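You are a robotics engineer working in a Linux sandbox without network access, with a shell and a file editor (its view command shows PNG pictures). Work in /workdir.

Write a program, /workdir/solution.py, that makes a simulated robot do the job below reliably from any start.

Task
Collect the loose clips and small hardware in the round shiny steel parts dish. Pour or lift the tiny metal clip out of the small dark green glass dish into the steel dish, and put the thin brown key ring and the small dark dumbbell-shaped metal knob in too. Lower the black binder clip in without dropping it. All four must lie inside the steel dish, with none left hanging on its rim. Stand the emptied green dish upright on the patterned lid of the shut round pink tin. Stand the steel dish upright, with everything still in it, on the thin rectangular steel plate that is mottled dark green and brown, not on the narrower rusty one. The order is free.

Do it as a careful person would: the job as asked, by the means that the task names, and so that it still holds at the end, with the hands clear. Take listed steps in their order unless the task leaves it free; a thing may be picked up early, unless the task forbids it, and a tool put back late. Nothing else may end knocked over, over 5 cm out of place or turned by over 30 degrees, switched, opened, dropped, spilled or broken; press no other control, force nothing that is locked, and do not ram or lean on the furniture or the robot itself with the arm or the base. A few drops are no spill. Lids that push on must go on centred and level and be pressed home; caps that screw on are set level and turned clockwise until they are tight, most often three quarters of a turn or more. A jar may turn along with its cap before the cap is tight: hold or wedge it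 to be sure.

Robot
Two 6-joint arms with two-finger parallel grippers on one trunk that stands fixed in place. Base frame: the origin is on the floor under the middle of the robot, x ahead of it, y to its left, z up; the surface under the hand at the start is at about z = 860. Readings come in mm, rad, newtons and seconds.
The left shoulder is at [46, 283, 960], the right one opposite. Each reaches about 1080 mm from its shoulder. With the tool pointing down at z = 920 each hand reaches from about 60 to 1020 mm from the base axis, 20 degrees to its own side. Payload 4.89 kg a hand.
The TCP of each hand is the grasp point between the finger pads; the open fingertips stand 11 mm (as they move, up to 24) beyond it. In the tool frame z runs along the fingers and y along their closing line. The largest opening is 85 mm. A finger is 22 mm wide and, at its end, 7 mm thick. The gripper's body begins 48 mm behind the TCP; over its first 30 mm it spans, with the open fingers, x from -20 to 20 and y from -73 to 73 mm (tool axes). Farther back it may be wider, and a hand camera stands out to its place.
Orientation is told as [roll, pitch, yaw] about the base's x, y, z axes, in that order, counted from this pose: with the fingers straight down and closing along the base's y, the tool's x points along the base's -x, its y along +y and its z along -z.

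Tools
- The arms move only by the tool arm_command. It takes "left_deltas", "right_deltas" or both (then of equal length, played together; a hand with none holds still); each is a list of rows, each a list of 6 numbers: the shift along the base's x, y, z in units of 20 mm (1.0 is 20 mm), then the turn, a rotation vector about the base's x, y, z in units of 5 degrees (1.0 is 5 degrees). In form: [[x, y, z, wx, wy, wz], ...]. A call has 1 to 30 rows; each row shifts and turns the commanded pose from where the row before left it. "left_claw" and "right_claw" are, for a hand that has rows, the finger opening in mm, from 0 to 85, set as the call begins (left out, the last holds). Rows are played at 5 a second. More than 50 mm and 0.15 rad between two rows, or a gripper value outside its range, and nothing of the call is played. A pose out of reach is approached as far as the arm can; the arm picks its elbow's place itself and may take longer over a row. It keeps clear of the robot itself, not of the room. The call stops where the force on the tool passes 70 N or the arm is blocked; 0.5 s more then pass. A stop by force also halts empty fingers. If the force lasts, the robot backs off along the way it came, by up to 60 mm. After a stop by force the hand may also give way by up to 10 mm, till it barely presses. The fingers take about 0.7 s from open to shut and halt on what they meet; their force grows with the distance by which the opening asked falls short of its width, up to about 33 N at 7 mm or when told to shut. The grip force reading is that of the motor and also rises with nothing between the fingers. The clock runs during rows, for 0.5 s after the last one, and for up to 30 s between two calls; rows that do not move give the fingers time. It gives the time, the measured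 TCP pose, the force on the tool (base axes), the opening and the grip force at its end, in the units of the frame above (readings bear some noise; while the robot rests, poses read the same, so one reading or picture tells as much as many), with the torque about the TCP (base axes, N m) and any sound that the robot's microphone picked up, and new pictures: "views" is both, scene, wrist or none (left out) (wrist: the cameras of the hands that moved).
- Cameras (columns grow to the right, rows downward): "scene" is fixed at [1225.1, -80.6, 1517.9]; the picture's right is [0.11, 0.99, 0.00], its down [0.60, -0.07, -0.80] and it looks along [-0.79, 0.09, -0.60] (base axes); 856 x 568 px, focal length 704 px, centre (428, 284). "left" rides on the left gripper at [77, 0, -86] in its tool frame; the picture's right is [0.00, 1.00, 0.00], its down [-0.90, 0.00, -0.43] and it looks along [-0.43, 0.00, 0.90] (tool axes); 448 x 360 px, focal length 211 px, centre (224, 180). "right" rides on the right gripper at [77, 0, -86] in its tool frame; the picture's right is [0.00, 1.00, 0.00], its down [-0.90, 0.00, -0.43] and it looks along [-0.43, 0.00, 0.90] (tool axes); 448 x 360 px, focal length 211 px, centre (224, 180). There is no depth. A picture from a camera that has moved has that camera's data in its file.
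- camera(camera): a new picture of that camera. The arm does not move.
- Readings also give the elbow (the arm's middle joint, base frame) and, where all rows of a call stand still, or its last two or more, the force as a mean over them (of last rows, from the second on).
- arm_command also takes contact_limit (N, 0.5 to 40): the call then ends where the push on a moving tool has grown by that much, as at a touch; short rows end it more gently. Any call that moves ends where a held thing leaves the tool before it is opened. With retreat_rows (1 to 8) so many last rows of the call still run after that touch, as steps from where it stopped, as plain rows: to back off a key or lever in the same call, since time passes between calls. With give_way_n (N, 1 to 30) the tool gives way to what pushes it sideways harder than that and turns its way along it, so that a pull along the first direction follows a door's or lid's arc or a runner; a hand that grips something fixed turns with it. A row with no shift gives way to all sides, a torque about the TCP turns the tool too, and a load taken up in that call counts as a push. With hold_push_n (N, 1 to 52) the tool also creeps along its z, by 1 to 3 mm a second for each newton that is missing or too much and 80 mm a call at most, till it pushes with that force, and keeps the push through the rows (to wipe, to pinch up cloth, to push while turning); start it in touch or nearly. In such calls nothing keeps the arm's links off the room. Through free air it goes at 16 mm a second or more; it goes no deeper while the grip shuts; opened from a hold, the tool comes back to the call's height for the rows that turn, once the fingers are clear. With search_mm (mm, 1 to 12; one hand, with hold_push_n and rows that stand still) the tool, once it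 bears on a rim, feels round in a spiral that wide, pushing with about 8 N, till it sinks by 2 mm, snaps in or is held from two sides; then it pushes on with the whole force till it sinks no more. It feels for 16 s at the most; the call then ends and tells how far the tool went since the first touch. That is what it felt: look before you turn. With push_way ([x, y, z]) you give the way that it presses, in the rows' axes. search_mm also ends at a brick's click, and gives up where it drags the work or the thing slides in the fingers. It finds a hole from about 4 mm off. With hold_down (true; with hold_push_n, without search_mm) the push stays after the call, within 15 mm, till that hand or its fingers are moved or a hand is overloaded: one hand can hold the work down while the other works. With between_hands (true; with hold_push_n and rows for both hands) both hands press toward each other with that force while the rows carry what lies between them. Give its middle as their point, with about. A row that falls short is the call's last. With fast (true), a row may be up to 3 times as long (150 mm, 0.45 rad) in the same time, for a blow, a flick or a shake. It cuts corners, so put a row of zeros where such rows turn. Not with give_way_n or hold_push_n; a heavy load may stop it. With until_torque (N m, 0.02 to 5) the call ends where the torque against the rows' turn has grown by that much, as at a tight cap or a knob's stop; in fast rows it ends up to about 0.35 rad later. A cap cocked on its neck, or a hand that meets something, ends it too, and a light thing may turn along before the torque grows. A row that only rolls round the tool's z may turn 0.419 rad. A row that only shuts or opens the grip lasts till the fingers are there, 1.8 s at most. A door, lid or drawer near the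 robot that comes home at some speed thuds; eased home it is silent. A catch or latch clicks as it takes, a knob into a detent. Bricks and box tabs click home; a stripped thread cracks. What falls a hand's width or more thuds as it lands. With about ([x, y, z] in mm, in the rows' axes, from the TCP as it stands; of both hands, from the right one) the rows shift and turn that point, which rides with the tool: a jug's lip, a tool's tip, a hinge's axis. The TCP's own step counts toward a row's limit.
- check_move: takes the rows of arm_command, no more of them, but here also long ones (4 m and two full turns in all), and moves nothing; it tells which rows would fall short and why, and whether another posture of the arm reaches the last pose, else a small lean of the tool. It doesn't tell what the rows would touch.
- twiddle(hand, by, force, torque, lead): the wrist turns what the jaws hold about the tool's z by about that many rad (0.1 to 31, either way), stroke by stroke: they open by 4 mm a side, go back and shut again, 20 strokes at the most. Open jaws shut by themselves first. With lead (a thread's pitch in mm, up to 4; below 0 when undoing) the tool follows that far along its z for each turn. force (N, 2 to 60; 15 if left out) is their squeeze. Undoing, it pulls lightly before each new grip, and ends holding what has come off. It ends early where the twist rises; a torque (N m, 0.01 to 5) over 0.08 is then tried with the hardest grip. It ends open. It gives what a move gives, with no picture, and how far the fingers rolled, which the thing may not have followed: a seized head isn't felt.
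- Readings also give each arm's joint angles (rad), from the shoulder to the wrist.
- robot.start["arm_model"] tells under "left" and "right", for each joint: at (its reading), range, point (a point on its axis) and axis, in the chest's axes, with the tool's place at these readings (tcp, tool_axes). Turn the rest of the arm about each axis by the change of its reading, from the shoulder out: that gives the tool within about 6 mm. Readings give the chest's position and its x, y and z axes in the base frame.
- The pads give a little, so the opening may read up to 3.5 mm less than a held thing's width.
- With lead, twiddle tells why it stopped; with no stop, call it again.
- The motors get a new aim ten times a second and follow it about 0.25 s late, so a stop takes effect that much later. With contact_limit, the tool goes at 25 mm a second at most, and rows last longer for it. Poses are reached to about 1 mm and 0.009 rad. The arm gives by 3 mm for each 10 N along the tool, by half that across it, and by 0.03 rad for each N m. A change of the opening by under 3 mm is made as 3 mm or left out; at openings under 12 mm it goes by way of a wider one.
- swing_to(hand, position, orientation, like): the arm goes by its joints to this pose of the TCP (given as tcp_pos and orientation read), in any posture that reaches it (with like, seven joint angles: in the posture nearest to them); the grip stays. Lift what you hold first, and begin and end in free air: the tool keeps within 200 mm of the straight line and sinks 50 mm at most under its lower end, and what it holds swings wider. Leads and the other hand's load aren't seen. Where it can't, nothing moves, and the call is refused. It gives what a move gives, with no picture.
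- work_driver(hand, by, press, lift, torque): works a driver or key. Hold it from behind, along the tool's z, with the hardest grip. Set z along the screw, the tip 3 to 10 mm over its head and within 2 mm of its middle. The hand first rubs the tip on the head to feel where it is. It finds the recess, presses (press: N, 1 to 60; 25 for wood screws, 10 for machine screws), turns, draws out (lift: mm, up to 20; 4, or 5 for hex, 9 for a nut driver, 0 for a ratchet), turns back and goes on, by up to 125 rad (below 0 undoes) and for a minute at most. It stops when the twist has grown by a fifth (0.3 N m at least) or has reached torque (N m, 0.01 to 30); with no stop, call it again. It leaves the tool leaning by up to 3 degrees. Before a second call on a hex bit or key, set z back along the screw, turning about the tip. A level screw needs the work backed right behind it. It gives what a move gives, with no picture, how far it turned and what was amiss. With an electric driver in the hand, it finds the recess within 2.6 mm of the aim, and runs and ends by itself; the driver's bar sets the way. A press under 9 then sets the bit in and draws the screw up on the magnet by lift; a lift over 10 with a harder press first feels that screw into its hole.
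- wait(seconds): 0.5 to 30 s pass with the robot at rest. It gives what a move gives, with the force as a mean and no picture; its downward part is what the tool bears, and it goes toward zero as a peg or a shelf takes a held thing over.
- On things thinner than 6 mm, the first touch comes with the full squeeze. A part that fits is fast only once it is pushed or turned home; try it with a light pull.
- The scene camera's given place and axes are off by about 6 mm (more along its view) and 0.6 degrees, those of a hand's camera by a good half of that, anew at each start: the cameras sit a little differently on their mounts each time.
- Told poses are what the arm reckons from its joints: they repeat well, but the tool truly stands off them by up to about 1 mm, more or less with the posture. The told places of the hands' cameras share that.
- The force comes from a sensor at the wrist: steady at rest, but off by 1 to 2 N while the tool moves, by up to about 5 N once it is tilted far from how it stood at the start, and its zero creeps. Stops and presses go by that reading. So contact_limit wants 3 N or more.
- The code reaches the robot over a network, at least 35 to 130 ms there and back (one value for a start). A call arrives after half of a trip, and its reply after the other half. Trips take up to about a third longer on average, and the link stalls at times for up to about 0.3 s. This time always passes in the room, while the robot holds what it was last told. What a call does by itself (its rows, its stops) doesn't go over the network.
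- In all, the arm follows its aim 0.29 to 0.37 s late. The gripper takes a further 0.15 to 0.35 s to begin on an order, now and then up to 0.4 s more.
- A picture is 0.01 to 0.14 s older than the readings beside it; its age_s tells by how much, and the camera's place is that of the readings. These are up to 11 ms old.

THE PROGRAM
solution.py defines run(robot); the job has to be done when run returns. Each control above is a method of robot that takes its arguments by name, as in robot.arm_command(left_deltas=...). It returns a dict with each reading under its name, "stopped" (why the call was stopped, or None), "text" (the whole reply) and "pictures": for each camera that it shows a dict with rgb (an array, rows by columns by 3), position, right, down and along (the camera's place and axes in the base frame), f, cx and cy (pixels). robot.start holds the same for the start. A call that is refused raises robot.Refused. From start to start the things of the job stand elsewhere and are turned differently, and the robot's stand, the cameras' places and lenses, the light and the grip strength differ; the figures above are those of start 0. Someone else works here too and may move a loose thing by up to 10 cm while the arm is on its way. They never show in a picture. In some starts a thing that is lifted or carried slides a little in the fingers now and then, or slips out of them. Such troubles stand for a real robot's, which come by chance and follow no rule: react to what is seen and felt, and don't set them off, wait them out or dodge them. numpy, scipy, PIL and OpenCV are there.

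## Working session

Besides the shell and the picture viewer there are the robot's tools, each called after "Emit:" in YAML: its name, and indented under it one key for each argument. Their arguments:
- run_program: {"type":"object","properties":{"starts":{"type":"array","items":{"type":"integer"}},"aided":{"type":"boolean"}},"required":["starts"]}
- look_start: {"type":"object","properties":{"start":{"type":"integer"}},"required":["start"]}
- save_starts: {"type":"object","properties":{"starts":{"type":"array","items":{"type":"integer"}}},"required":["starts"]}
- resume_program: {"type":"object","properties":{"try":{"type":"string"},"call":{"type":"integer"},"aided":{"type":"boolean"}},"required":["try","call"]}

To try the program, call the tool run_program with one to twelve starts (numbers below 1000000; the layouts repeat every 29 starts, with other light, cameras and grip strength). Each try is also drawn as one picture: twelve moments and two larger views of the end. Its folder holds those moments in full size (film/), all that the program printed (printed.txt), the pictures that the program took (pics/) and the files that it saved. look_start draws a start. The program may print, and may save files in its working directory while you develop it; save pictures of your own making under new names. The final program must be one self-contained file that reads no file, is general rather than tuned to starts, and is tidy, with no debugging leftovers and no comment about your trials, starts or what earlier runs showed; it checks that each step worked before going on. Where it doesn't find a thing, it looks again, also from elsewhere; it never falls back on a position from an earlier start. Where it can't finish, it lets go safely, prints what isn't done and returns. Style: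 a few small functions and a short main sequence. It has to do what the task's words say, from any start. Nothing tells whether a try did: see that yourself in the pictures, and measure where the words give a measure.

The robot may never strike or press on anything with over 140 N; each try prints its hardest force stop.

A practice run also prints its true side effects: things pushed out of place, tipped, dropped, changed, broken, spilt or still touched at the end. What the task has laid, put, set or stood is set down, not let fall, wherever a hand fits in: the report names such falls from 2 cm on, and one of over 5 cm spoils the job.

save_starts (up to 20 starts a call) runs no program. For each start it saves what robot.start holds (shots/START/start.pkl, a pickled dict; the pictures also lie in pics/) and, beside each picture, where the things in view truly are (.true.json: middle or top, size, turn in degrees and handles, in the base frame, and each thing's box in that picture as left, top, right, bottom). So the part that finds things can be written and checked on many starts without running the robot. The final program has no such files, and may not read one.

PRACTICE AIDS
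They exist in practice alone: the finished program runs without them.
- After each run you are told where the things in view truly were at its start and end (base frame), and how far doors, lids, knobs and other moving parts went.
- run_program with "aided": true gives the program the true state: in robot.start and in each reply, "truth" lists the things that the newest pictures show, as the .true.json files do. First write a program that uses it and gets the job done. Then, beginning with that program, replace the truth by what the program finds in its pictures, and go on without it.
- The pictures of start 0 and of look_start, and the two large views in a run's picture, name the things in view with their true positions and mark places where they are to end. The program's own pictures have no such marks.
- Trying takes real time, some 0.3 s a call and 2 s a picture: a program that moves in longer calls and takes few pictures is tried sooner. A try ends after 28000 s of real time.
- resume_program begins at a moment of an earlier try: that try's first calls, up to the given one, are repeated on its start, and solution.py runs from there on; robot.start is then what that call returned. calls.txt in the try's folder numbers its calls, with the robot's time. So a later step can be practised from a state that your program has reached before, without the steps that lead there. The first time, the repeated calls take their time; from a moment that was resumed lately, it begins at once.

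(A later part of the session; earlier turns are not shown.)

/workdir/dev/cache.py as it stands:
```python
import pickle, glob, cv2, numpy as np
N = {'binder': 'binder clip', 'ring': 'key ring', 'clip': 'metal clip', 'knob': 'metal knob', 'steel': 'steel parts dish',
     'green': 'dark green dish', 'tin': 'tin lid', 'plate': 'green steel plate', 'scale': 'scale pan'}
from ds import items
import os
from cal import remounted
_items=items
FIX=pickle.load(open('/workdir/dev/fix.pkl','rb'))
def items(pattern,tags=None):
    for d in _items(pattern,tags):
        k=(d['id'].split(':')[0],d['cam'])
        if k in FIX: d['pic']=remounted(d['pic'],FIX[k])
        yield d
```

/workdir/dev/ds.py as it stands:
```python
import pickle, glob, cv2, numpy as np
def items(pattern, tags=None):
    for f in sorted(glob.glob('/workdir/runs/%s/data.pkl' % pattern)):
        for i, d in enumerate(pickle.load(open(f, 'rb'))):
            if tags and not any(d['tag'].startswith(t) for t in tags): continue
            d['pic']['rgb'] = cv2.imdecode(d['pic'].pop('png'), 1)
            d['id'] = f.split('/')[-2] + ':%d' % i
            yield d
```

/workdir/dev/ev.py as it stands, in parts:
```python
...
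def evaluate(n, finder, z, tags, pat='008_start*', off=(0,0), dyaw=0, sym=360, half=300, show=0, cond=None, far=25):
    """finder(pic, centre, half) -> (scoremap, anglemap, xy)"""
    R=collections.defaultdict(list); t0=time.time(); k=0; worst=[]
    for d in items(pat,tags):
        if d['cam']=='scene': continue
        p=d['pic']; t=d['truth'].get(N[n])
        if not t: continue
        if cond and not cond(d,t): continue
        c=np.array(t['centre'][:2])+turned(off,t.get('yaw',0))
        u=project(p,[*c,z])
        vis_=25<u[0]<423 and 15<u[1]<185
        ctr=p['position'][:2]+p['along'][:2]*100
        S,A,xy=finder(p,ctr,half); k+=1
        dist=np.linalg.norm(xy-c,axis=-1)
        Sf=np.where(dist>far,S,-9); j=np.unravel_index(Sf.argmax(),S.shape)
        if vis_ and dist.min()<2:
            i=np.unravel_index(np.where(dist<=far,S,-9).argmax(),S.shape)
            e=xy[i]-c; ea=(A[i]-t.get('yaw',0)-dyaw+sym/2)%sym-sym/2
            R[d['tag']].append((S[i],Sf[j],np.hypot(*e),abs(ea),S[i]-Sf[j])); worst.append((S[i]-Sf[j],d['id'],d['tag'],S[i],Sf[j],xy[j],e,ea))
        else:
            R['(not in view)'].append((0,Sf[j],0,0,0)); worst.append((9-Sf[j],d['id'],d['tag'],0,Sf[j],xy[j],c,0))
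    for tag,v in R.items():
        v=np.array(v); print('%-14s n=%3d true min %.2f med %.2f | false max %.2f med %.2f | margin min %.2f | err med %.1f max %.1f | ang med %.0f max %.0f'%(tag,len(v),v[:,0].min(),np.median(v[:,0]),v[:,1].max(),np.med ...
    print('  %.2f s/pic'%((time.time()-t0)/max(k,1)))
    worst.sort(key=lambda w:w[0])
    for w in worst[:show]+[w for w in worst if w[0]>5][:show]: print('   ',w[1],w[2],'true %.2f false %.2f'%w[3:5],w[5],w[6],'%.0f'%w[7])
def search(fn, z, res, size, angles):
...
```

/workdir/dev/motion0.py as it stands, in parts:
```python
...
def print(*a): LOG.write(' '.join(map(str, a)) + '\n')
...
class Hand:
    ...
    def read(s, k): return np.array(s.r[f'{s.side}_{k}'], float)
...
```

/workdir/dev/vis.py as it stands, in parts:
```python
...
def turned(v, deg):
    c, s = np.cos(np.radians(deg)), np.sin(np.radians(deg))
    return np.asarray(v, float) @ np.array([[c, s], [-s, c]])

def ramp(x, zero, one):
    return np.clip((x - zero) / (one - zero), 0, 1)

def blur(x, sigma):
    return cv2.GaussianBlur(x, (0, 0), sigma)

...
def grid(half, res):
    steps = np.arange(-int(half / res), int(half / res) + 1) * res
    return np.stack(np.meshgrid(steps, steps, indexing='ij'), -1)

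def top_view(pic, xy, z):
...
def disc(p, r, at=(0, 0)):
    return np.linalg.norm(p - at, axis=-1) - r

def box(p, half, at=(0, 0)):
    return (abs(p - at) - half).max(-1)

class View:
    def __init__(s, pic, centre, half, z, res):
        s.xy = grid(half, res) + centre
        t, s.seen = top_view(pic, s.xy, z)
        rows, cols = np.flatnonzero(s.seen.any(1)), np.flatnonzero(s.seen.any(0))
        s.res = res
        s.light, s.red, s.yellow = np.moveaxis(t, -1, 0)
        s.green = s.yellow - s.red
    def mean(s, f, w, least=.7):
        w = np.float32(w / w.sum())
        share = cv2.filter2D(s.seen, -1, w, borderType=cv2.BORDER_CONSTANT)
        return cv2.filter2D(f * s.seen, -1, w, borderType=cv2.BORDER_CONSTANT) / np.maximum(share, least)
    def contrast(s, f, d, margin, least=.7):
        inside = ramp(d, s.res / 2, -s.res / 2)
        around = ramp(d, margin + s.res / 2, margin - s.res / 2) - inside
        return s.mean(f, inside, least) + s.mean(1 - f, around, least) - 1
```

View /workdir/dev/b.png

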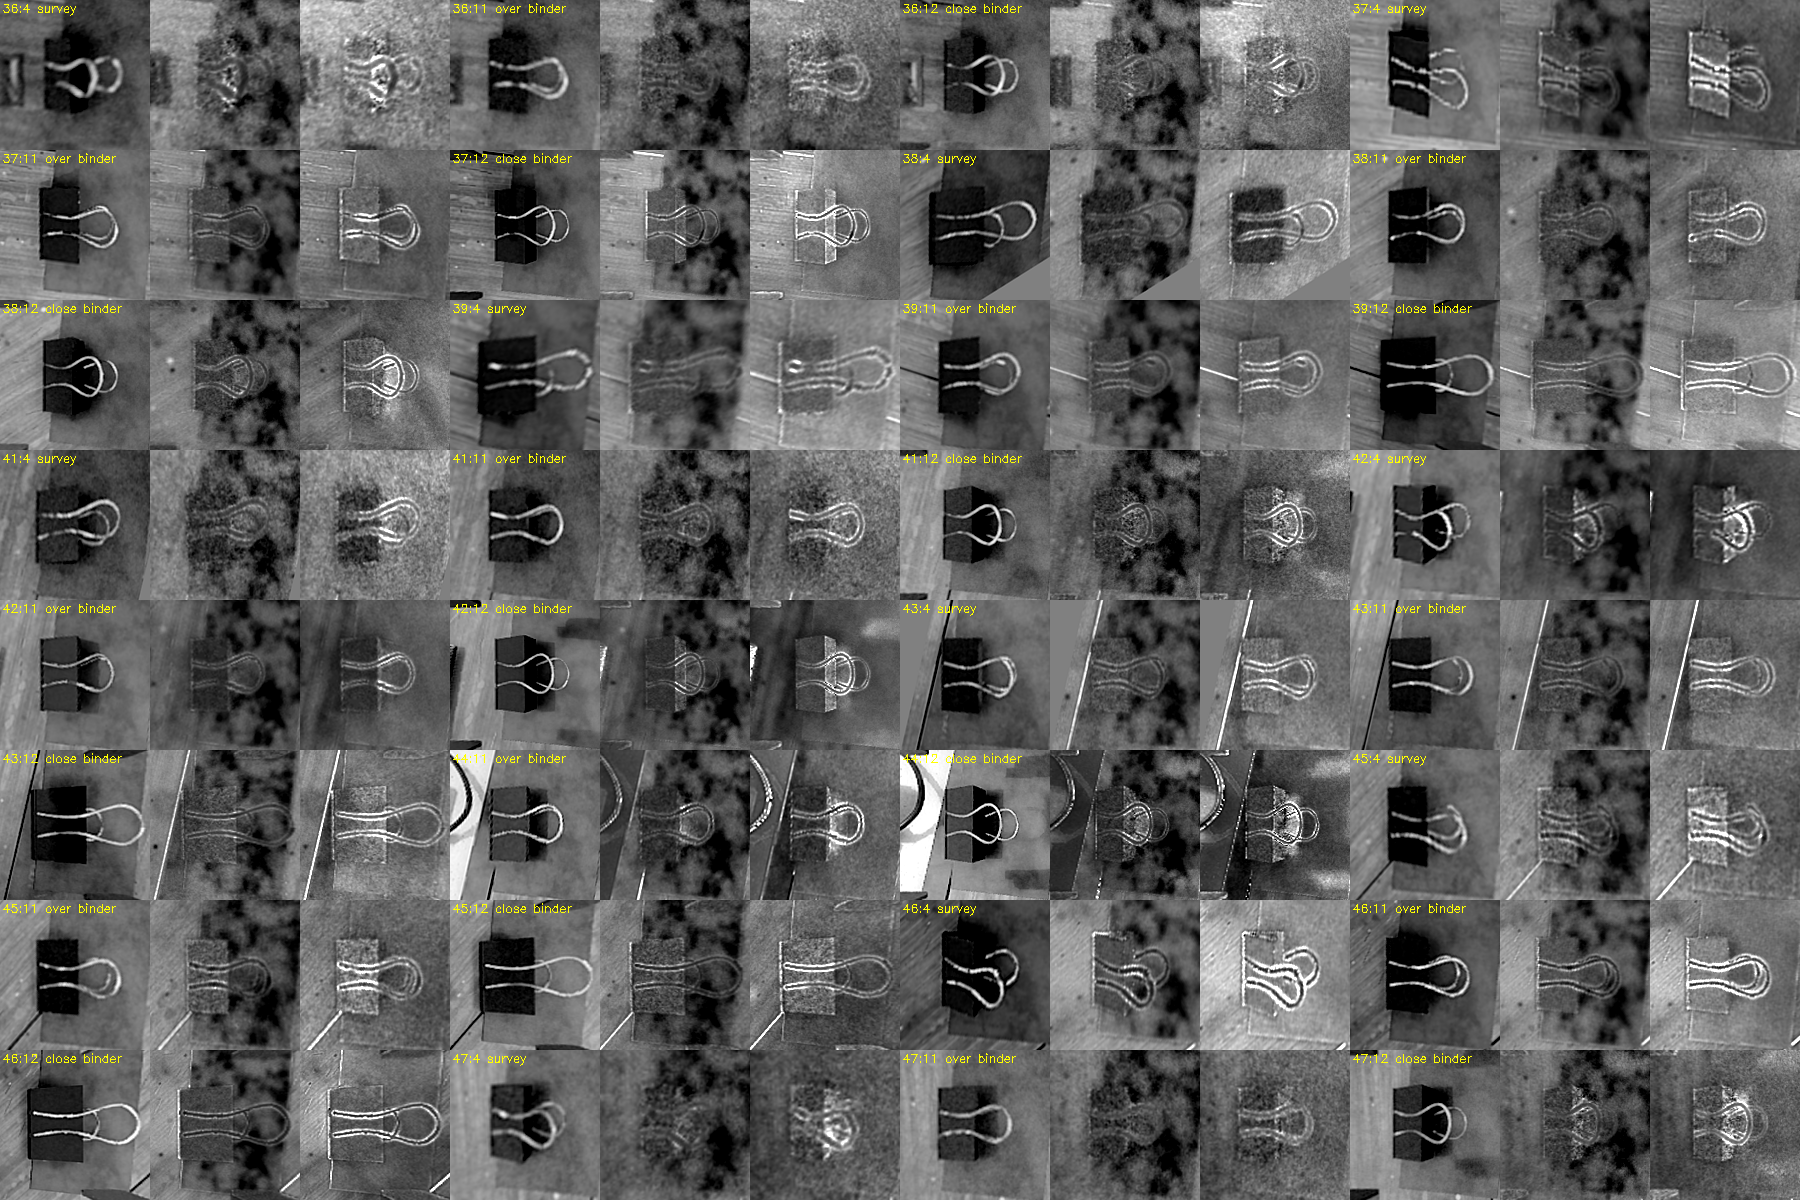

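View /workdir/dev/a.png

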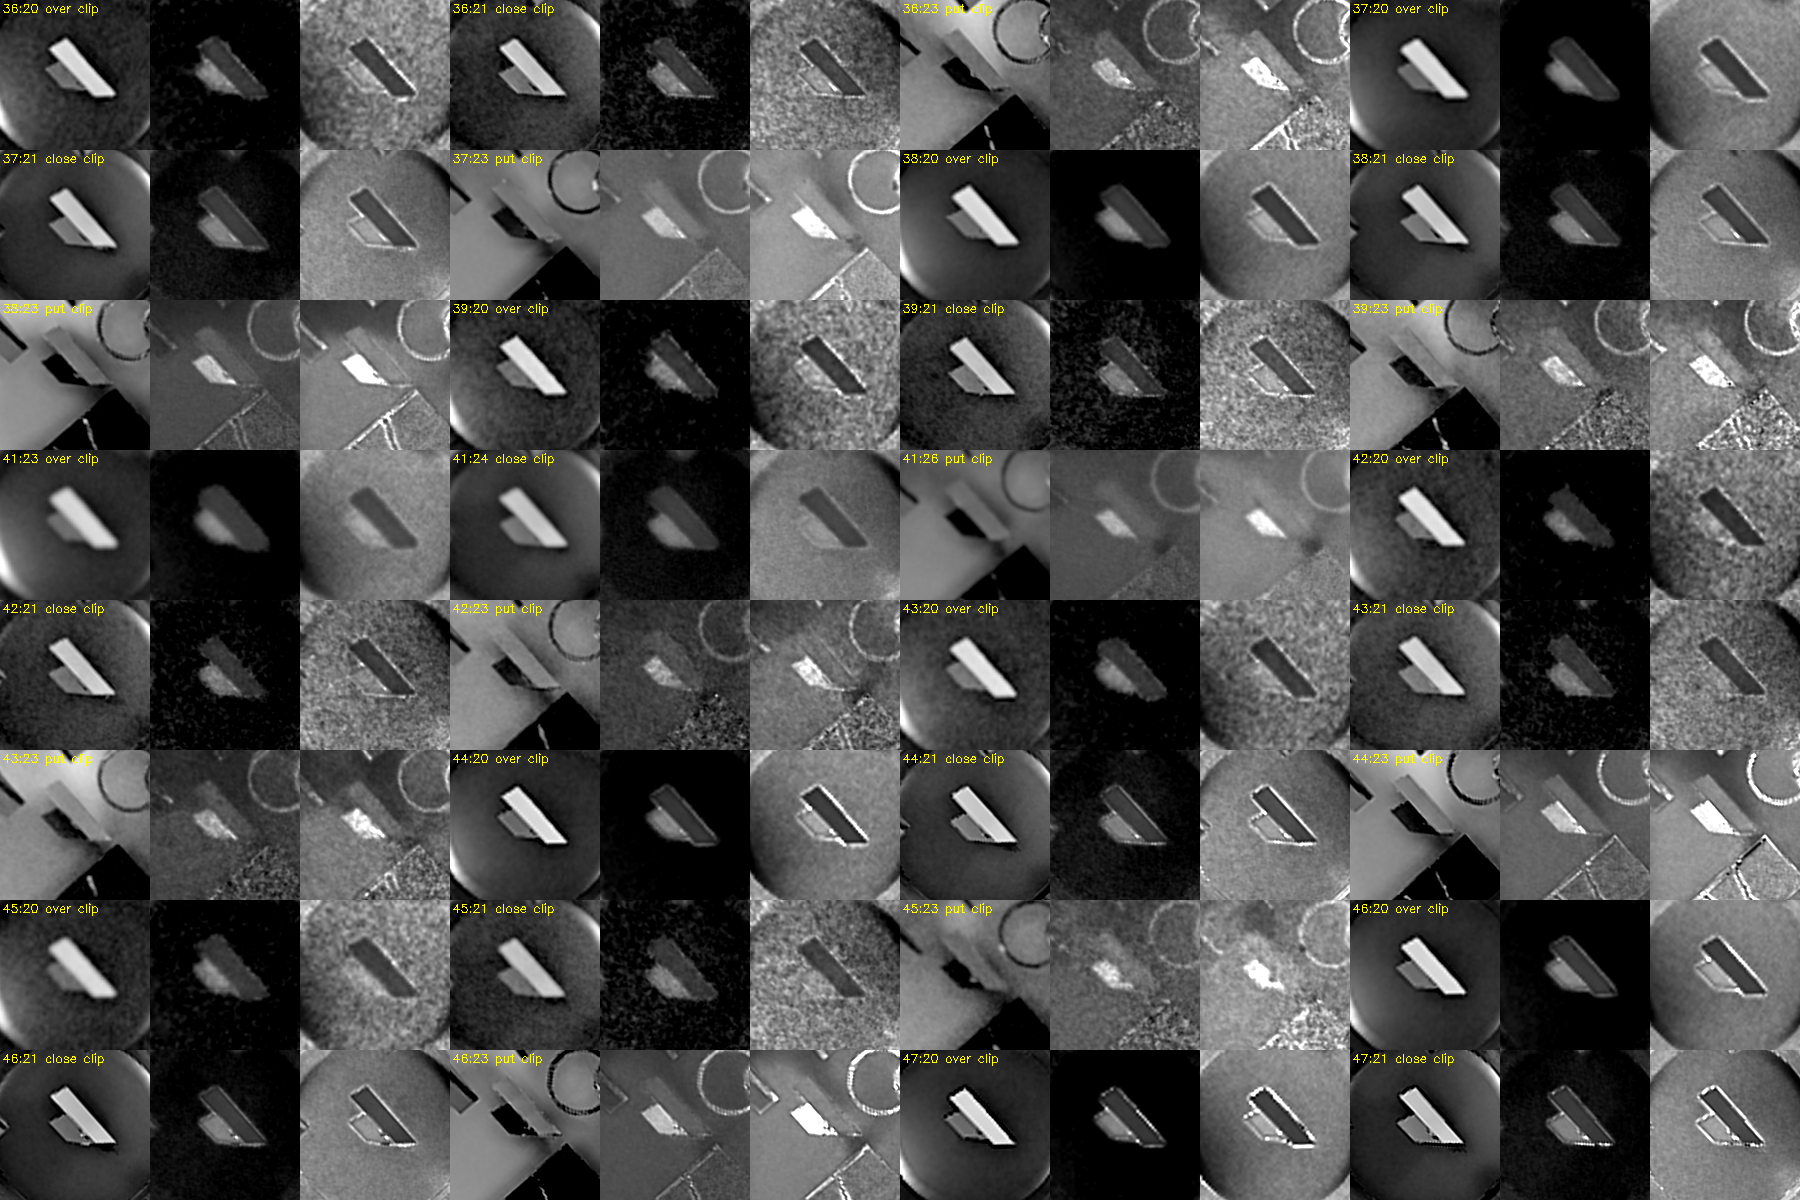

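```bash
cd /workdir/dev && cat >> vis.py <<'E'
    def match(s, f, d, margin, floor, least=.8):
        inside = ramp(d, s.res / 2, -s.res / 2)
        around = ramp(d, margin + s.res / 2, margin - s.res / 2) - inside
        sums = np.dstack([s.seen, s.seen * f, s.seen * f * f])
        a, b = (cv2.filter2D(sums, -1, np.float32(w / w.sum()), borderType=cv2.BORDER_CONSTANT) for w in (inside, around))
        share = np.minimum(a[..., 0], b[..., 0])
        a, b = (m[..., 1:] / np.maximum(m[..., :1], .01) for m in (a, b))
        spread = np.maximum((a + b)[..., 1] / 2 - ((a + b)[..., 0] / 2) ** 2, 0)
        return (a - b)[..., 0] / 2 / np.sqrt(spread + floor ** 2) * ramp(share, 0, least)
E
cat > e_b.py <<'E'
from ev import *
def opened(f,v,mm):
    n=int(round(mm/v.res))|1
    return cv2.morphologyEx(f,cv2.MORPH_OPEN,cv2.getStructuringElement(cv2.MORPH_ELLIPSE,(n,n)))
def tin(v):
    f=ramp(v.red-v.yellow,.4,.8)
    return lambda p: v.match(f,abs(disc(p,50.5))-4.5,6,.15,.4)
def steel(v):
    f=np.clip(-v.red,-.05,.2)
    return lambda p: v.match(f,np.where(disc(p,62)>0,disc(p,74),99),9,.02,.5)
def green(v):
    f=np.clip(blur(v.green,1),0,.25)*ramp(v.yellow,.25,.12)
    return lambda p: v.match(f,disc(p,43),8,.05)
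def plate(v):
    g=blur(v.green,1)
    f=ramp(g,.0,.1)*ramp(v.yellow,.2,.08)*ramp(v.light,.3,.1)*ramp(blur(g,3),.26,.2)
    return lambda p: v.match(f,box(turned(p,5),(82,36)),10,.15)
def knob(v):
    f=np.clip(blur(v.green,.7),0,.2)*ramp(v.red,-.28,-.18)*ramp(blur(v.light,2),.3,0)
    return lambda p: v.match(f,np.minimum.reduce([disc(p,11,(7,0)).clip(box(p,(16,20))),box(p,(15,7.5)),box(p,(4,11),(-12,0))]),5,.03)
def ring(v):
    f=np.clip(v.yellow-blur(v.yellow,5),-.1,.15)
    return lambda p: v.match(f,np.minimum.reduce([abs(disc(p,12.6,(-15.2,-2.7)))-1,abs(disc(p,6,(-5.7,6.4)))-1.3,disc(p,4,(22,-3.9)),box(turned(p-(9,0),15),(11,1.7))]),3,.012)
def binder(v):
    low=opened(v.light,v,5)
    f=-np.clip(low,-1.2,.1); wire=ramp(v.light-low,.15,.45)
    def sc(p):
        w=v.mean(wire,box(p,(12,14),(0,12))<0)
        return v.match(f,box(p,(25,12),(0,-12)),6,.1)*ramp(w,-.1,.15)
    return sc
def clip(v):
    f=np.clip(v.light,-.8,.6)
    return lambda p: v.match(f,box(p,(12.5,3.3)),3,.1)
which=sys.argv[1:]
if 'tin' in which: print('tin'); evaluate('tin',search(tin,879,1.5,65,[0]),879,['survey','over tin','over green','carry0 green','carry1 green'],show=2)
if 'steel' in which: print('steel'); evaluate('steel',search(steel,902,1.5,85,[0]),902,['survey','over steel','hold','put','close steel'],show=2)
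if 'green' in which: print('green'); evaluate('green',search(green,871,1.5,55,[0]),871,['survey','over clip','close clip','over green','close green','over plate'],show=2,cond=lambda d,t:t['centre'][2]<875)
if 'plate' in which: print('plate'); evaluate('plate',search(plate,862,2,105,range(0,180,6)),862,['survey','over binder','over plate'],sym=180,show=4,far=60)
if 'knob' in which: print('knob'); evaluate('knob',search(knob,871,1.5,26,range(0,360,15)),871,['survey','over knob','close knob','over binder'],sym=180,show=4)
if 'ring' in which: print('ring'); evaluate('ring',search(ring,863,1.25,35,range(0,360,8)),863,['survey','over ring','close ring'],show=4,far=35)
if 'binder' in which: print('binder'); evaluate('binder',search(binder,874,1.5,45,range(0,360,10)),874,['survey','over binder','close binder'],show=4,far=35)
if 'clip' in which: print('clip'); evaluate('clip',search(clip,872,1,18,range(0,180,10)),872,['over clip','close clip'],show=4,dyaw=43,sym=180,half=150)
E
(python e_b.py tin steel green plate knob clip > o1.txt & python e_b.py ring binder > o2.txt; wait; cat o1.txt o2.txt)
```

```text
tin
survey         n=  7 true min 0.66 med 0.70 | false max 0.22 med 0.19 | margin min 0.44 | err med 0.9 max 2.2 | ang med 90 max 90
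(not in view)  n= 77 true min 0.00 med 0.00 | false max 0.19 med 0.06 | margin min 0.00 | err med 0.0 max 0.0 | ang med 0 max 0
over tin       n= 12 true min 0.74 med 0.76 | false max 0.16 med 0.14 | margin min 0.59 | err med 1.2 max 1.7 | ang med 90 max 90
over green     n= 12 true min 0.75 med 0.82 | false max 0.18 med 0.16 | margin min 0.59 | err med 1.2 max 1.6 | ang med 90 max 90
  0.09 s/pic
    008_start44:3 survey true 0.66 false 0.22 [746.3 371.6] [-1.7 -1.4] -90
    008_start47:3 survey true 0.69 false 0.22 [747.34 322.58] [-0.66 -0.42] -90
    008_start42:3 survey true 0.00 false 0.19 [746.8 322.1] [682. 323.] 0
    008_start48:34 carry0 green true 0.00 false 0.17 [595.11 226.22] [682. 273.] 0
steel
(not in view)  n= 76 true min 0.00 med 0.00 | false max 0.47 med 0.33 | margin min 0.00 | err med 0.0 max 0.0 | ang med 0 max 0
survey         n= 12 true min 0.73 med 0.77 | false max 0.47 med 0.42 | margin min 0.26 | err med 1.6 max 2.4 | ang med 94 max 178
hold ring      n=  2 true min 0.76 med 0.77 | false max 0.25 med 0.22 | margin min 0.51 | err med 2.2 max 2.5 | ang med 168 max 176
put ring       n=  5 true min 0.71 med 0.77 | false max 0.28 med 0.27 | margin min 0.46 | err med 1.9 max 2.5 | ang med 125 max 176
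over steel     n= 48 true min 0.58 med 0.72 | false max 0.43 med 0.30 | margin min 0.25 | err med 1.1 max 3.1 | ang med 94 max 180
hold clip      n= 12 true min 0.66 med 0.74 | false max 0.35 med 0.24 | margin min 0.40 | err med 1.4 max 2.6 | ang med 94 max 178
put clip       n= 12 true min 0.68 med 0.74 | false max 0.30 med 0.24 | margin min 0.45 | err med 1.5 max 2.5 | ang med 94 max 178
hold knob      n= 11 true min 0.58 med 0.78 | false max 0.30 med 0.24 | margin min 0.36 | err med 1.4 max 2.4 | ang med 86 max 178
put knob       n= 12 true min 0.61 med 0.75 | false max 0.28 med 0.24 | margin min 0.36 | err med 1.6 max 2.6 | ang med 94 max 178
close steel    n= 12 true min 0.80 med 0.84 | false max 0.30 med 0.27 | margin min 0.54 | err med 1.8 max 2.9 | ang med 94 max 178
put binder     n=  2 true min 0.79 med 0.80 | false max 0.22 med 0.22 | margin min 0.56 | err med 2.0 max 2.7 | ang med 140 max 178
  0.05 s/pic
    008_start39:42 over steel true 0.62 false 0.37 [ 832.83 -203.54] [-2.17 -1.54] 155
    008_start44:42 over steel true 0.58 false 0.33 [807.8  -79.52] [-2.2  -0.52] 1
    008_start45:5 survey true 0.00 false 0.47 [204.22 178.97] [353. -55.] 0
    008_start41:3 survey true 0.00 false 0.47 [710.66   0.82] [388. -34.] 0
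green
survey         n= 12 true min 0.59 med 0.73 | false max 0.35 med 0.33 | margin min 0.26 | err med 0.9 max 2.5 | ang med 90 max 90
(not in view)  n= 41 true min 0.00 med 0.00 | false max 0.47 med 0.30 | margin min 0.00 | err med 0.0 max 0.0 | ang med 0 max 0
over clip      n= 12 true min 0.77 med 0.79 | false max 0.30 med 0.29 | margin min 0.47 | err med 0.6 max 1.1 | ang med 90 max 90
over green     n= 12 true min 0.81 med 0.83 | false max 0.34 med 0.33 | margin min 0.47 | err med 0.5 max 2.7 | ang med 90 max 90
close green    n= 12 true min 0.70 med 0.72 | false max 0.37 med 0.35 | margin min 0.33 | err med 2.1 max 2.8 | ang med 90 max 90
close clip     n=  7 true min 0.63 med 0.64 | false max 0.39 med 0.36 | margin min 0.26 | err med 2.1 max 3.0 | ang med 90 max 90
  0.08 s/pic
    008_start45:21 close clip true 0.64 false 0.39 [549.19 175.7 ] [-0.81  1.7 ] -90
    008_start47:21 close clip true 0.63 false 0.37 [548.82 225.79] [-1.18  1.79] -90
    008_start38:4 survey true 0.00 false 0.47 [ 556.25 -443.22] [550. 150.] 0
    008_start41:4 survey true 0.00 false 0.46 [ 523.26 -359.05] [500. 250.] 0
plate
(not in view)  n= 37 true min 0.00 med 0.00 | false max 0.47 med 0.35 | margin min 0.00 | err med 0.0 max 0.0 | ang med 0 max 0
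survey         n= 11 true min 0.52 med 0.69 | false max 0.42 med 0.37 | margin min 0.15 | err med 2.7 max 4.6 | ang med 10 max 16
over binder    n= 12 true min 0.66 med 0.75 | false max 0.48 med 0.41 | margin min 0.28 | err med 1.3 max 3.8 | ang med 10 max 12
over plate     n= 12 true min 0.76 med 0.80 | false max 0.48 med 0.44 | margin min 0.29 | err med 1.4 max 2.8 | ang med 10 max 14
  0.64 s/pic
    008_start38:4 survey true 0.52 false 0.37 [ 584.75 -470.22] [-1.25 -3.22] 14
    008_start46:4 survey true 0.56 false 0.39 [521.8  -23.76] [0.8  3.24] 10
    008_start36:4 survey true 0.65 false 0.38 [ 602.32 -422.18] [0.32 0.82] 11
    008_start47:11 over binder true 0.76 false 0.48 [ 601.38 -263.04] [ 0.38 -1.04] 9
    008_start41:6 survey true 0.00 false 0.47 [384.56  12.77] [ 516. -324.] 0
    008_start47:6 survey true 0.00 false 0.44 [345.62  -0.47] [ 609. -202.] 0
    008_start37:5 survey true 0.00 false 0.44 [415.47 -23.64] [ 656. -193.] 0
    008_start38:5 survey true 0.00 false 0.43 [383.28 -20.56] [ 528. -423.] 0
knob
survey         n=  2 true min 0.68 med 0.69 | false max 0.64 med 0.62 | margin min 0.04 | err med 1.1 max 1.4 | ang med 0 max 0
(not in view)  n= 65 true min 0.00 med 0.00 | false max 0.66 med 0.54 | margin min 0.00 | err med 0.0 max 0.0 | ang med 0 max 0
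over knob      n= 12 true min 0.74 med 0.78 | false max 0.64 med 0.63 | margin min 0.12 | err med 1.1 max 1.7 | ang med 0 max 0
close knob     n=  5 true min 0.68 med 0.70 | false max 0.48 med 0.46 | margin min 0.20 | err med 1.1 max 2.1 | ang med 0 max 0
  0.82 s/pic
    008_start36:3 survey true 0.68 false 0.64 [671.59 -16.31] [ 1.09 -0.81] 0
    008_start41:3 survey true 0.70 false 0.60 [635.66  95.32] [-0.34  0.82] 0
    008_start44:24 over knob true 0.76 false 0.64 [688.19  95.79] [-0.81 -0.21] 0
    008_start47:24 over knob true 0.75 false 0.63 [690.28  46.42] [ 1.28 -1.08] 0
    008_start47:5 survey true 0.00 false 0.66 [315.02  -0.94] [716. 151.] 0
    008_start38:5 survey true 0.00 false 0.66 [373.78  91.94] [716. 101.] 0
    008_start44:11 over binder true 0.00 false 0.63 [ 790.3  -227.61] [716. 201.] 0
    008_start42:3 survey true 0.00 false 0.62 [742.3 -19.9] [716. 151.] 0
clip
over clip      n= 12 true min 0.74 med 0.78 | false max 0.74 med 0.69 | margin min 0.00 | err med 3.9 max 5.0 | ang med 3 max 3
(not in view)  n=  6 true min 0.00 med 0.00 | false max 0.68 med 0.63 | margin min 0.00 | err med 0.0 max 0.0 | ang med 0 max 0
close clip     n=  6 true min 0.76 med 0.78 | false max 0.71 med 0.61 | margin min 0.05 | err med 3.9 max 5.1 | ang med 3 max 3
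  0.50 s/pic
    008_start41:23 over clip true 0.75 false 0.74 [610.84 363.06] [-2.16 -2.94] -3
    008_start45:20 over clip true 0.74 false 0.72 [661.22 263.21] [-1.78 -2.79] -3
    008_start43:20 over clip true 0.77 false 0.72 [712.14 363.45] [-1.86 -3.55] -3
    008_start41:24 close clip true 0.76 false 0.71 [615.13 362.9 ] [-2.87 -3.1 ] -3
    008_start45:21 close clip true 0.00 false 0.68 [666.19 263.2 ] [550. 150.] 0
    008_start37:21 close clip true 0.00 false 0.66 [715.47 362.8 ] [600. 250.] 0
    008_start42:21 close clip true 0.00 false 0.63 [666.41 312.22] [550. 200.] 0
    008_start39:21 close clip true 0.00 false 0.63 [715.97 262.72] [600. 150.] 0
ring
(not in view)  n= 45 true min 0.00 med 0.00 | false max 0.40 med 0.35 | margin min 0.00 | err med 0.0 max 0.0 | ang med 0 max 0
survey         n= 10 true min 0.31 med 0.43 | false max 0.36 med 0.35 | margin min -0.02 | err med 2.6 max 34.8 | ang med 2 max 140
over ring      n= 13 true min 0.40 med 0.50 | false max 0.35 med 0.33 | margin min 0.06 | err med 1.9 max 3.3 | ang med 2 max 4
close ring     n=  6 true min 0.28 med 0.48 | false max 0.35 med 0.31 | margin min 0.00 | err med 1.8 max 30.4 | ang med 2 max 164
  2.20 s/pic
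    008_start42:6 survey true 0.31 false 0.32 [ 274.98 -479.92] [ 8.98 33.58] -134
    008_start36:6 survey true 0.35 false 0.35 [389.1   44.58] [-0.4   3.58] 0
    008_start41:16 close ring true 0.28 false 0.28 [ 374.27 -266.97] [-29.73   6.28] -164
    008_start41:6 survey true 0.40 false 0.35 [313.56  25.27] [-12.94 -25.23] 140
    008_start43:3 survey true 0.00 false 0.40 [759.85 -31.88] [553. -96.] 0
    008_start37:3 survey true 0.00 false 0.38 [761.24 -32.08] [ 430. -250.] 0
    008_start43:6 survey true 0.00 false 0.38 [481.83  60.59] [553. -96.] 0
    008_start45:3 survey true 0.00 false 0.37 [660.39 335.92] [ 494. -441.] 0
binder
(not in view)  n= 43 true min 0.00 med 0.00 | false max 0.42 med 0.28 | margin min 0.00 | err med 0.0 max 0.0 | ang med 0 max 0
survey         n= 10 true min 0.44 med 0.50 | false max 0.44 med 0.35 | margin min 0.05 | err med 9.4 max 12.3 | ang med 37 max 99
over binder    n= 12 true min 0.43 med 0.54 | false max 0.46 med 0.36 | margin min -0.02 | err med 1.9 max 13.9 | ang med 3 max 177
close binder   n=  7 true min 0.49 med 0.63 | false max 0.52 med 0.31 | margin min 0.10 | err med 13.6 max 16.1 | ang med 3 max 177
  2.09 s/pic
    008_start47:11 over binder true 0.43 false 0.46 [ 723.88 -132.04] [ -2.12 -11.04] -77
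    008_start42:11 over binder true 0.46 false 0.45 [750.21 -80.91] [7.21 1.59] 177
    008_start42:4 survey true 0.49 false 0.44 [707.46 -62.72] [-11.54  -4.22] 7
    008_start44:11 over binder true 0.52 false 0.42 [ 646.3  -403.11] [-13.7   -2.11] -3
    008_start44:4 survey true 0.00 false 0.42 [707.11 -18.34] [ 723. -233.] 0
    008_start46:12 close binder true 0.00 false 0.40 [ 680.76 -507.01] [ 570. -404.] 0
    008_start36:3 survey true 0.00 false 0.39 [668.59 142.69] [ 589. -397.] 0
    008_start47:3 survey true 0.00 false 0.39 [637.84 307.58] [ 630. -172.] 0
```

```bash
cd /workdir/dev && cat > t6.py <<'E'
from cache import *; from vis import *; from mont import mont
rows=[]
for n,tags,z,half in [('ring',['over ring'],863,35),('knob',['over knob'],871,25),('binder',['over binder'],874,40),('clip',['over clip'],872,20),('plate',['over plate'],862,100)]:
    acc=[]
    for d in items('008_start*',tags):
        t=d['truth'][N[n]]
        g=grid(half,half/170); xy=turned(g,t['yaw'])+t['centre'][:2]
        F,seen=top_view(d['pic'],xy,z); acc.append(F)
    F=np.mean(acc,0)
    ims=[]
    for ch,gain in ((F[...,0],150),(F[...,1],500),(F[...,2],500),(F[...,2]-F[...,1],500)):
        im=cv2.cvtColor(np.uint8(np.clip(128+gain*ch,0,255)),cv2.COLOR_GRAY2BGR)
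        st=10 if half<50 else 20
        for a in np.arange(-(half//st)*st,half+1,st):
            for b in np.arange(-(half//st)*st,half+1,st):
                cv2.circle(im,(int(round(170+b*170/half)),int(round(170+a*170/half))),1 if a or b else 3,(0,0,255),-1)
        ims.append(im)
    rows.append(np.hstack(ims))
cv2.imwrite('a.png',np.vstack(rows))
E
python t6.py
```

```text
(no output)
```

View /workdir/dev/a.png

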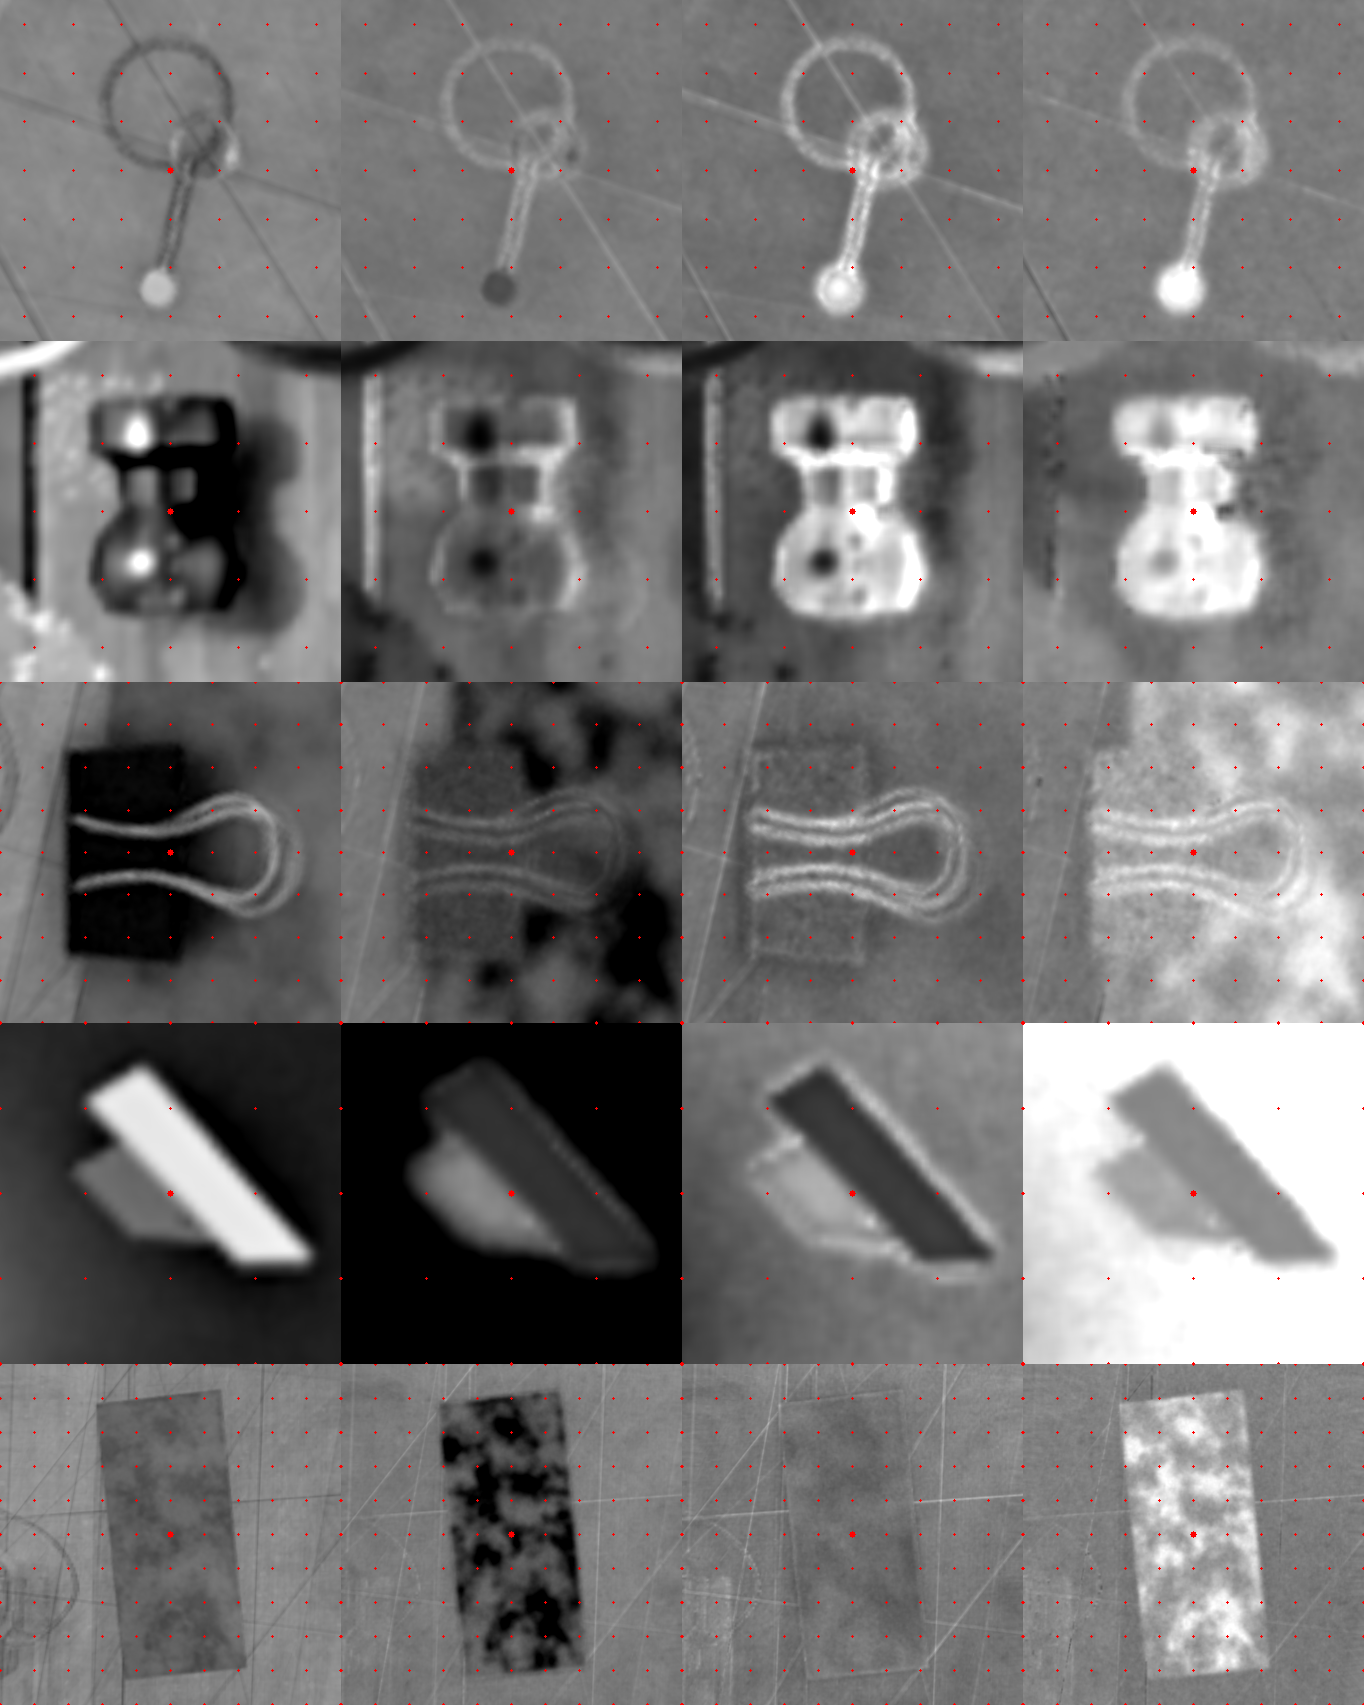

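```bash
cd /workdir/dev && python - <<'E'
import re
s=open('vis.py').read()
s=s.replace("""        s.xy = grid(half, res) + centre
        t, s.seen = top_view(pic, s.xy, z)
        rows, cols = np.flatnonzero(s.seen.any(1)), np.flatnonzero(s.seen.any(0))
""","""        xy = grid(half, res) + centre
        t, seen = top_view(pic, xy, z)
        col, row, w, h = cv2.boundingRect(np.uint8(seen))
        s.xy, t, s.seen = (m[row:row + max(h, 1), col:col + max(w, 1)] for m in (xy, t, seen))
""")
s=s.replace("class View:","""def wire(p, a, b):
    a, b = np.array(a), np.array(b)
    along = np.clip((p - a) @ (b - a) / ((b - a) @ (b - a)), 0, 1)
    return np.linalg.norm(p - a - along[..., None] * (b - a), axis=-1)

class View:""")
open('vis.py','w').write(s)
s=open('ev.py').read()
s=s.replace("vis_=25<u[0]<423 and 15<u[1]<185","vis_=25<u[0]<423 and 15<u[1]<198")
open('ev.py','w').write(s)
E
cat > e_c.py <<'E'
from ev import *
def parts(p):
    loop=abs(disc(p,12.9,(-13.6,-.6)))-1.1
    eye=abs(disc(p,5.5,(-4.1,7.2)))-1.8
    shank=wire(p,(-1,3.7),(24.7,-2.5))-2
    d=disc(p,4.3,(24.7,-2.5))
    return loop,eye,shank,d
def ringA(v):
    f=blur(v.yellow,.7)-blur(v.yellow,6)
    return lambda p: v.match(f,np.minimum.reduce(parts(p)),5,.01)
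def ringB(v):
    y=v.yellow+.5*v.green
    f=blur(y,.7)-blur(y,6)
    return lambda p: v.match(f,np.minimum.reduce(parts(p)),5,.015)
def ringC(v):
    y=v.yellow+.5*v.green
    f=blur(y,.7)-blur(y,6)
    def sc(p):
        loop,eye,shank,d=parts(p)
        a=v.match(f,np.minimum(loop,eye),4,.015); b=v.match(f,np.minimum(shank,d),4,.015)
        return np.sqrt(a.clip(0)*b.clip(0))
    return sc
def ringD(v):
    y=v.yellow+.5*v.green
    f=blur(y,.7)-blur(y,6)
    wood=blur(np.float32((abs(blur(v.green,2))<.1)&(blur(v.red,2)>-.15)),15)
    return lambda p: v.match(np.clip(f,-.1,.2),np.minimum.reduce(parts(p)),5,.015)*ramp(wood,.2,.7)
for k in sys.argv[1:]:
    print(k); evaluate('ring',search(globals()[k],863,1.5,37,range(0,360,8)),863,['survey','over ring','close ring'],show=3,far=35,half=270)
E
(python e_c.py ringA ringC > o1.txt & python e_c.py ringB ringD > o2.txt; wait; cat o1.txt o2.txt)
```

```text
ringA
(not in view)  n= 42 true min 0.00 med 0.00 | false max 0.48 med 0.44 | margin min 0.00 | err med 0.0 max 0.0 | ang med 0 max 0
survey         n= 12 true min 0.35 med 0.54 | false max 0.46 med 0.44 | margin min -0.10 | err med 1.6 max 25.7 | ang med 2 max 140
over ring      n= 13 true min 0.45 med 0.59 | false max 0.48 med 0.43 | margin min 0.01 | err med 1.1 max 1.9 | ang med 2 max 4
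close ring     n=  7 true min 0.40 med 0.53 | false max 0.46 med 0.43 | margin min -0.02 | err med 1.9 max 9.2 | ang med 2 max 73
  0.86 s/pic
    008_start41:6 survey true 0.35 false 0.45 [312.56  26.27] [-11.94 -22.73] 140
    008_start48:16 close ring true 0.40 false 0.43 [ 270.66 -127.62] [ 1.16 -9.12] 73
    008_start42:6 survey true 0.45 false 0.44 [441.23 -75.42] [-0.77  1.58] 2
    008_start48:5 survey true 0.00 false 0.48 [366.35   8.32] [ 427. -204.] 0
    008_start42:4 survey true 0.00 false 0.48 [479.46 -89.72] [ 421. -356.] 0
    008_start41:5 survey true 0.00 false 0.47 [460.18 274.48] [ 254. -212.] 0
ringC
(not in view)  n= 42 true min 0.00 med 0.00 | false max 0.43 med 0.40 | margin min 0.00 | err med 0.0 max 0.0 | ang med 0 max 0
survey         n= 12 true min 0.29 med 0.51 | false max 0.42 med 0.39 | margin min -0.10 | err med 1.6 max 15.7 | ang med 2 max 180
over ring      n= 13 true min 0.46 med 0.57 | false max 0.44 med 0.39 | margin min 0.06 | err med 1.1 max 1.9 | ang med 2 max 4
close ring     n=  7 true min 0.35 med 0.54 | false max 0.41 med 0.35 | margin min -0.00 | err med 1.5 max 2.1 | ang med 2 max 4
  1.65 s/pic
    008_start41:6 survey true 0.29 false 0.39 [371.06 -86.23] [-14.94  -4.73] -180
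    008_start48:16 close ring true 0.35 false 0.35 [ 354.66 -217.62] [ 1.16 -0.12] 1
    008_start42:6 survey true 0.41 false 0.40 [441.23 -75.42] [-0.77  1.58] 2
    008_start36:4 survey true 0.00 false 0.43 [ 670.32 -131.18] [ 337. -364.] 0
    008_start41:5 survey true 0.00 false 0.43 [460.18 272.98] [ 254. -212.] 0
    008_start48:5 survey true 0.00 false 0.43 [367.85  11.32] [ 427. -204.] 0
ringB
(not in view)  n= 42 true min 0.00 med 0.00 | false max 0.48 med 0.44 | margin min 0.00 | err med 0.0 max 0.0 | ang med 0 max 0
survey         n= 12 true min 0.34 med 0.52 | false max 0.46 med 0.43 | margin min -0.11 | err med 1.5 max 2.3 | ang med 2 max 4
over ring      n= 13 true min 0.51 med 0.58 | false max 0.48 med 0.42 | margin min 0.07 | err med 1.1 max 1.9 | ang med 2 max 4
close ring     n=  7 true min 0.40 med 0.51 | false max 0.45 med 0.41 | margin min -0.01 | err med 1.9 max 9.2 | ang med 2 max 73
  0.87 s/pic
    008_start41:6 survey true 0.34 false 0.45 [372.56 -96.73] [ 1.56 -0.23] -4
    008_start48:16 close ring true 0.40 false 0.41 [ 270.66 -127.62] [ 1.16 -9.12] 73
    008_start42:6 survey true 0.45 false 0.45 [441.23 -75.42] [-0.77  1.58] 2
    008_start48:5 survey true 0.00 false 0.48 [367.85  11.32] [ 427. -204.] 0
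    008_start42:4 survey true 0.00 false 0.48 [479.46 -89.72] [ 421. -356.] 0
    008_start41:5 survey true 0.00 false 0.47 [460.18 272.98] [ 254. -212.] 0
ringD
(not in view)  n= 42 true min 0.00 med 0.00 | false max 0.47 med 0.43 | margin min 0.00 | err med 0.0 max 0.0 | ang med 0 max 0
survey         n= 12 true min 0.41 med 0.56 | false max 0.46 med 0.42 | margin min -0.01 | err med 1.5 max 2.3 | ang med 2 max 4
over ring      n= 13 true min 0.54 med 0.62 | false max 0.46 med 0.41 | margin min 0.13 | err med 1.1 max 1.9 | ang med 2 max 4
close ring     n=  7 true min 0.38 med 0.59 | false max 0.45 med 0.40 | margin min -0.00 | err med 1.3 max 2.1 | ang med 2 max 4
  0.86 s/pic
    008_start41:6 survey true 0.41 false 0.42 [371.06 -96.73] [ 1.56 -0.23] -4
    008_start41:16 close ring true 0.38 false 0.38 [ 224.52 -279.22] [0.52 1.78] -4
    008_start48:16 close ring true 0.42 false 0.41 [ 270.66 -127.62] [ 1.16 -0.12] 1
    008_start43:5 survey true 0.00 false 0.47 [450.56 138.31] [553. -96.] 0
    008_start48:5 survey true 0.00 false 0.46 [366.35   8.32] [ 427. -204.] 0
    008_start37:5 survey true 0.00 false 0.45 [358.47  50.86] [ 430. -250.] 0
```

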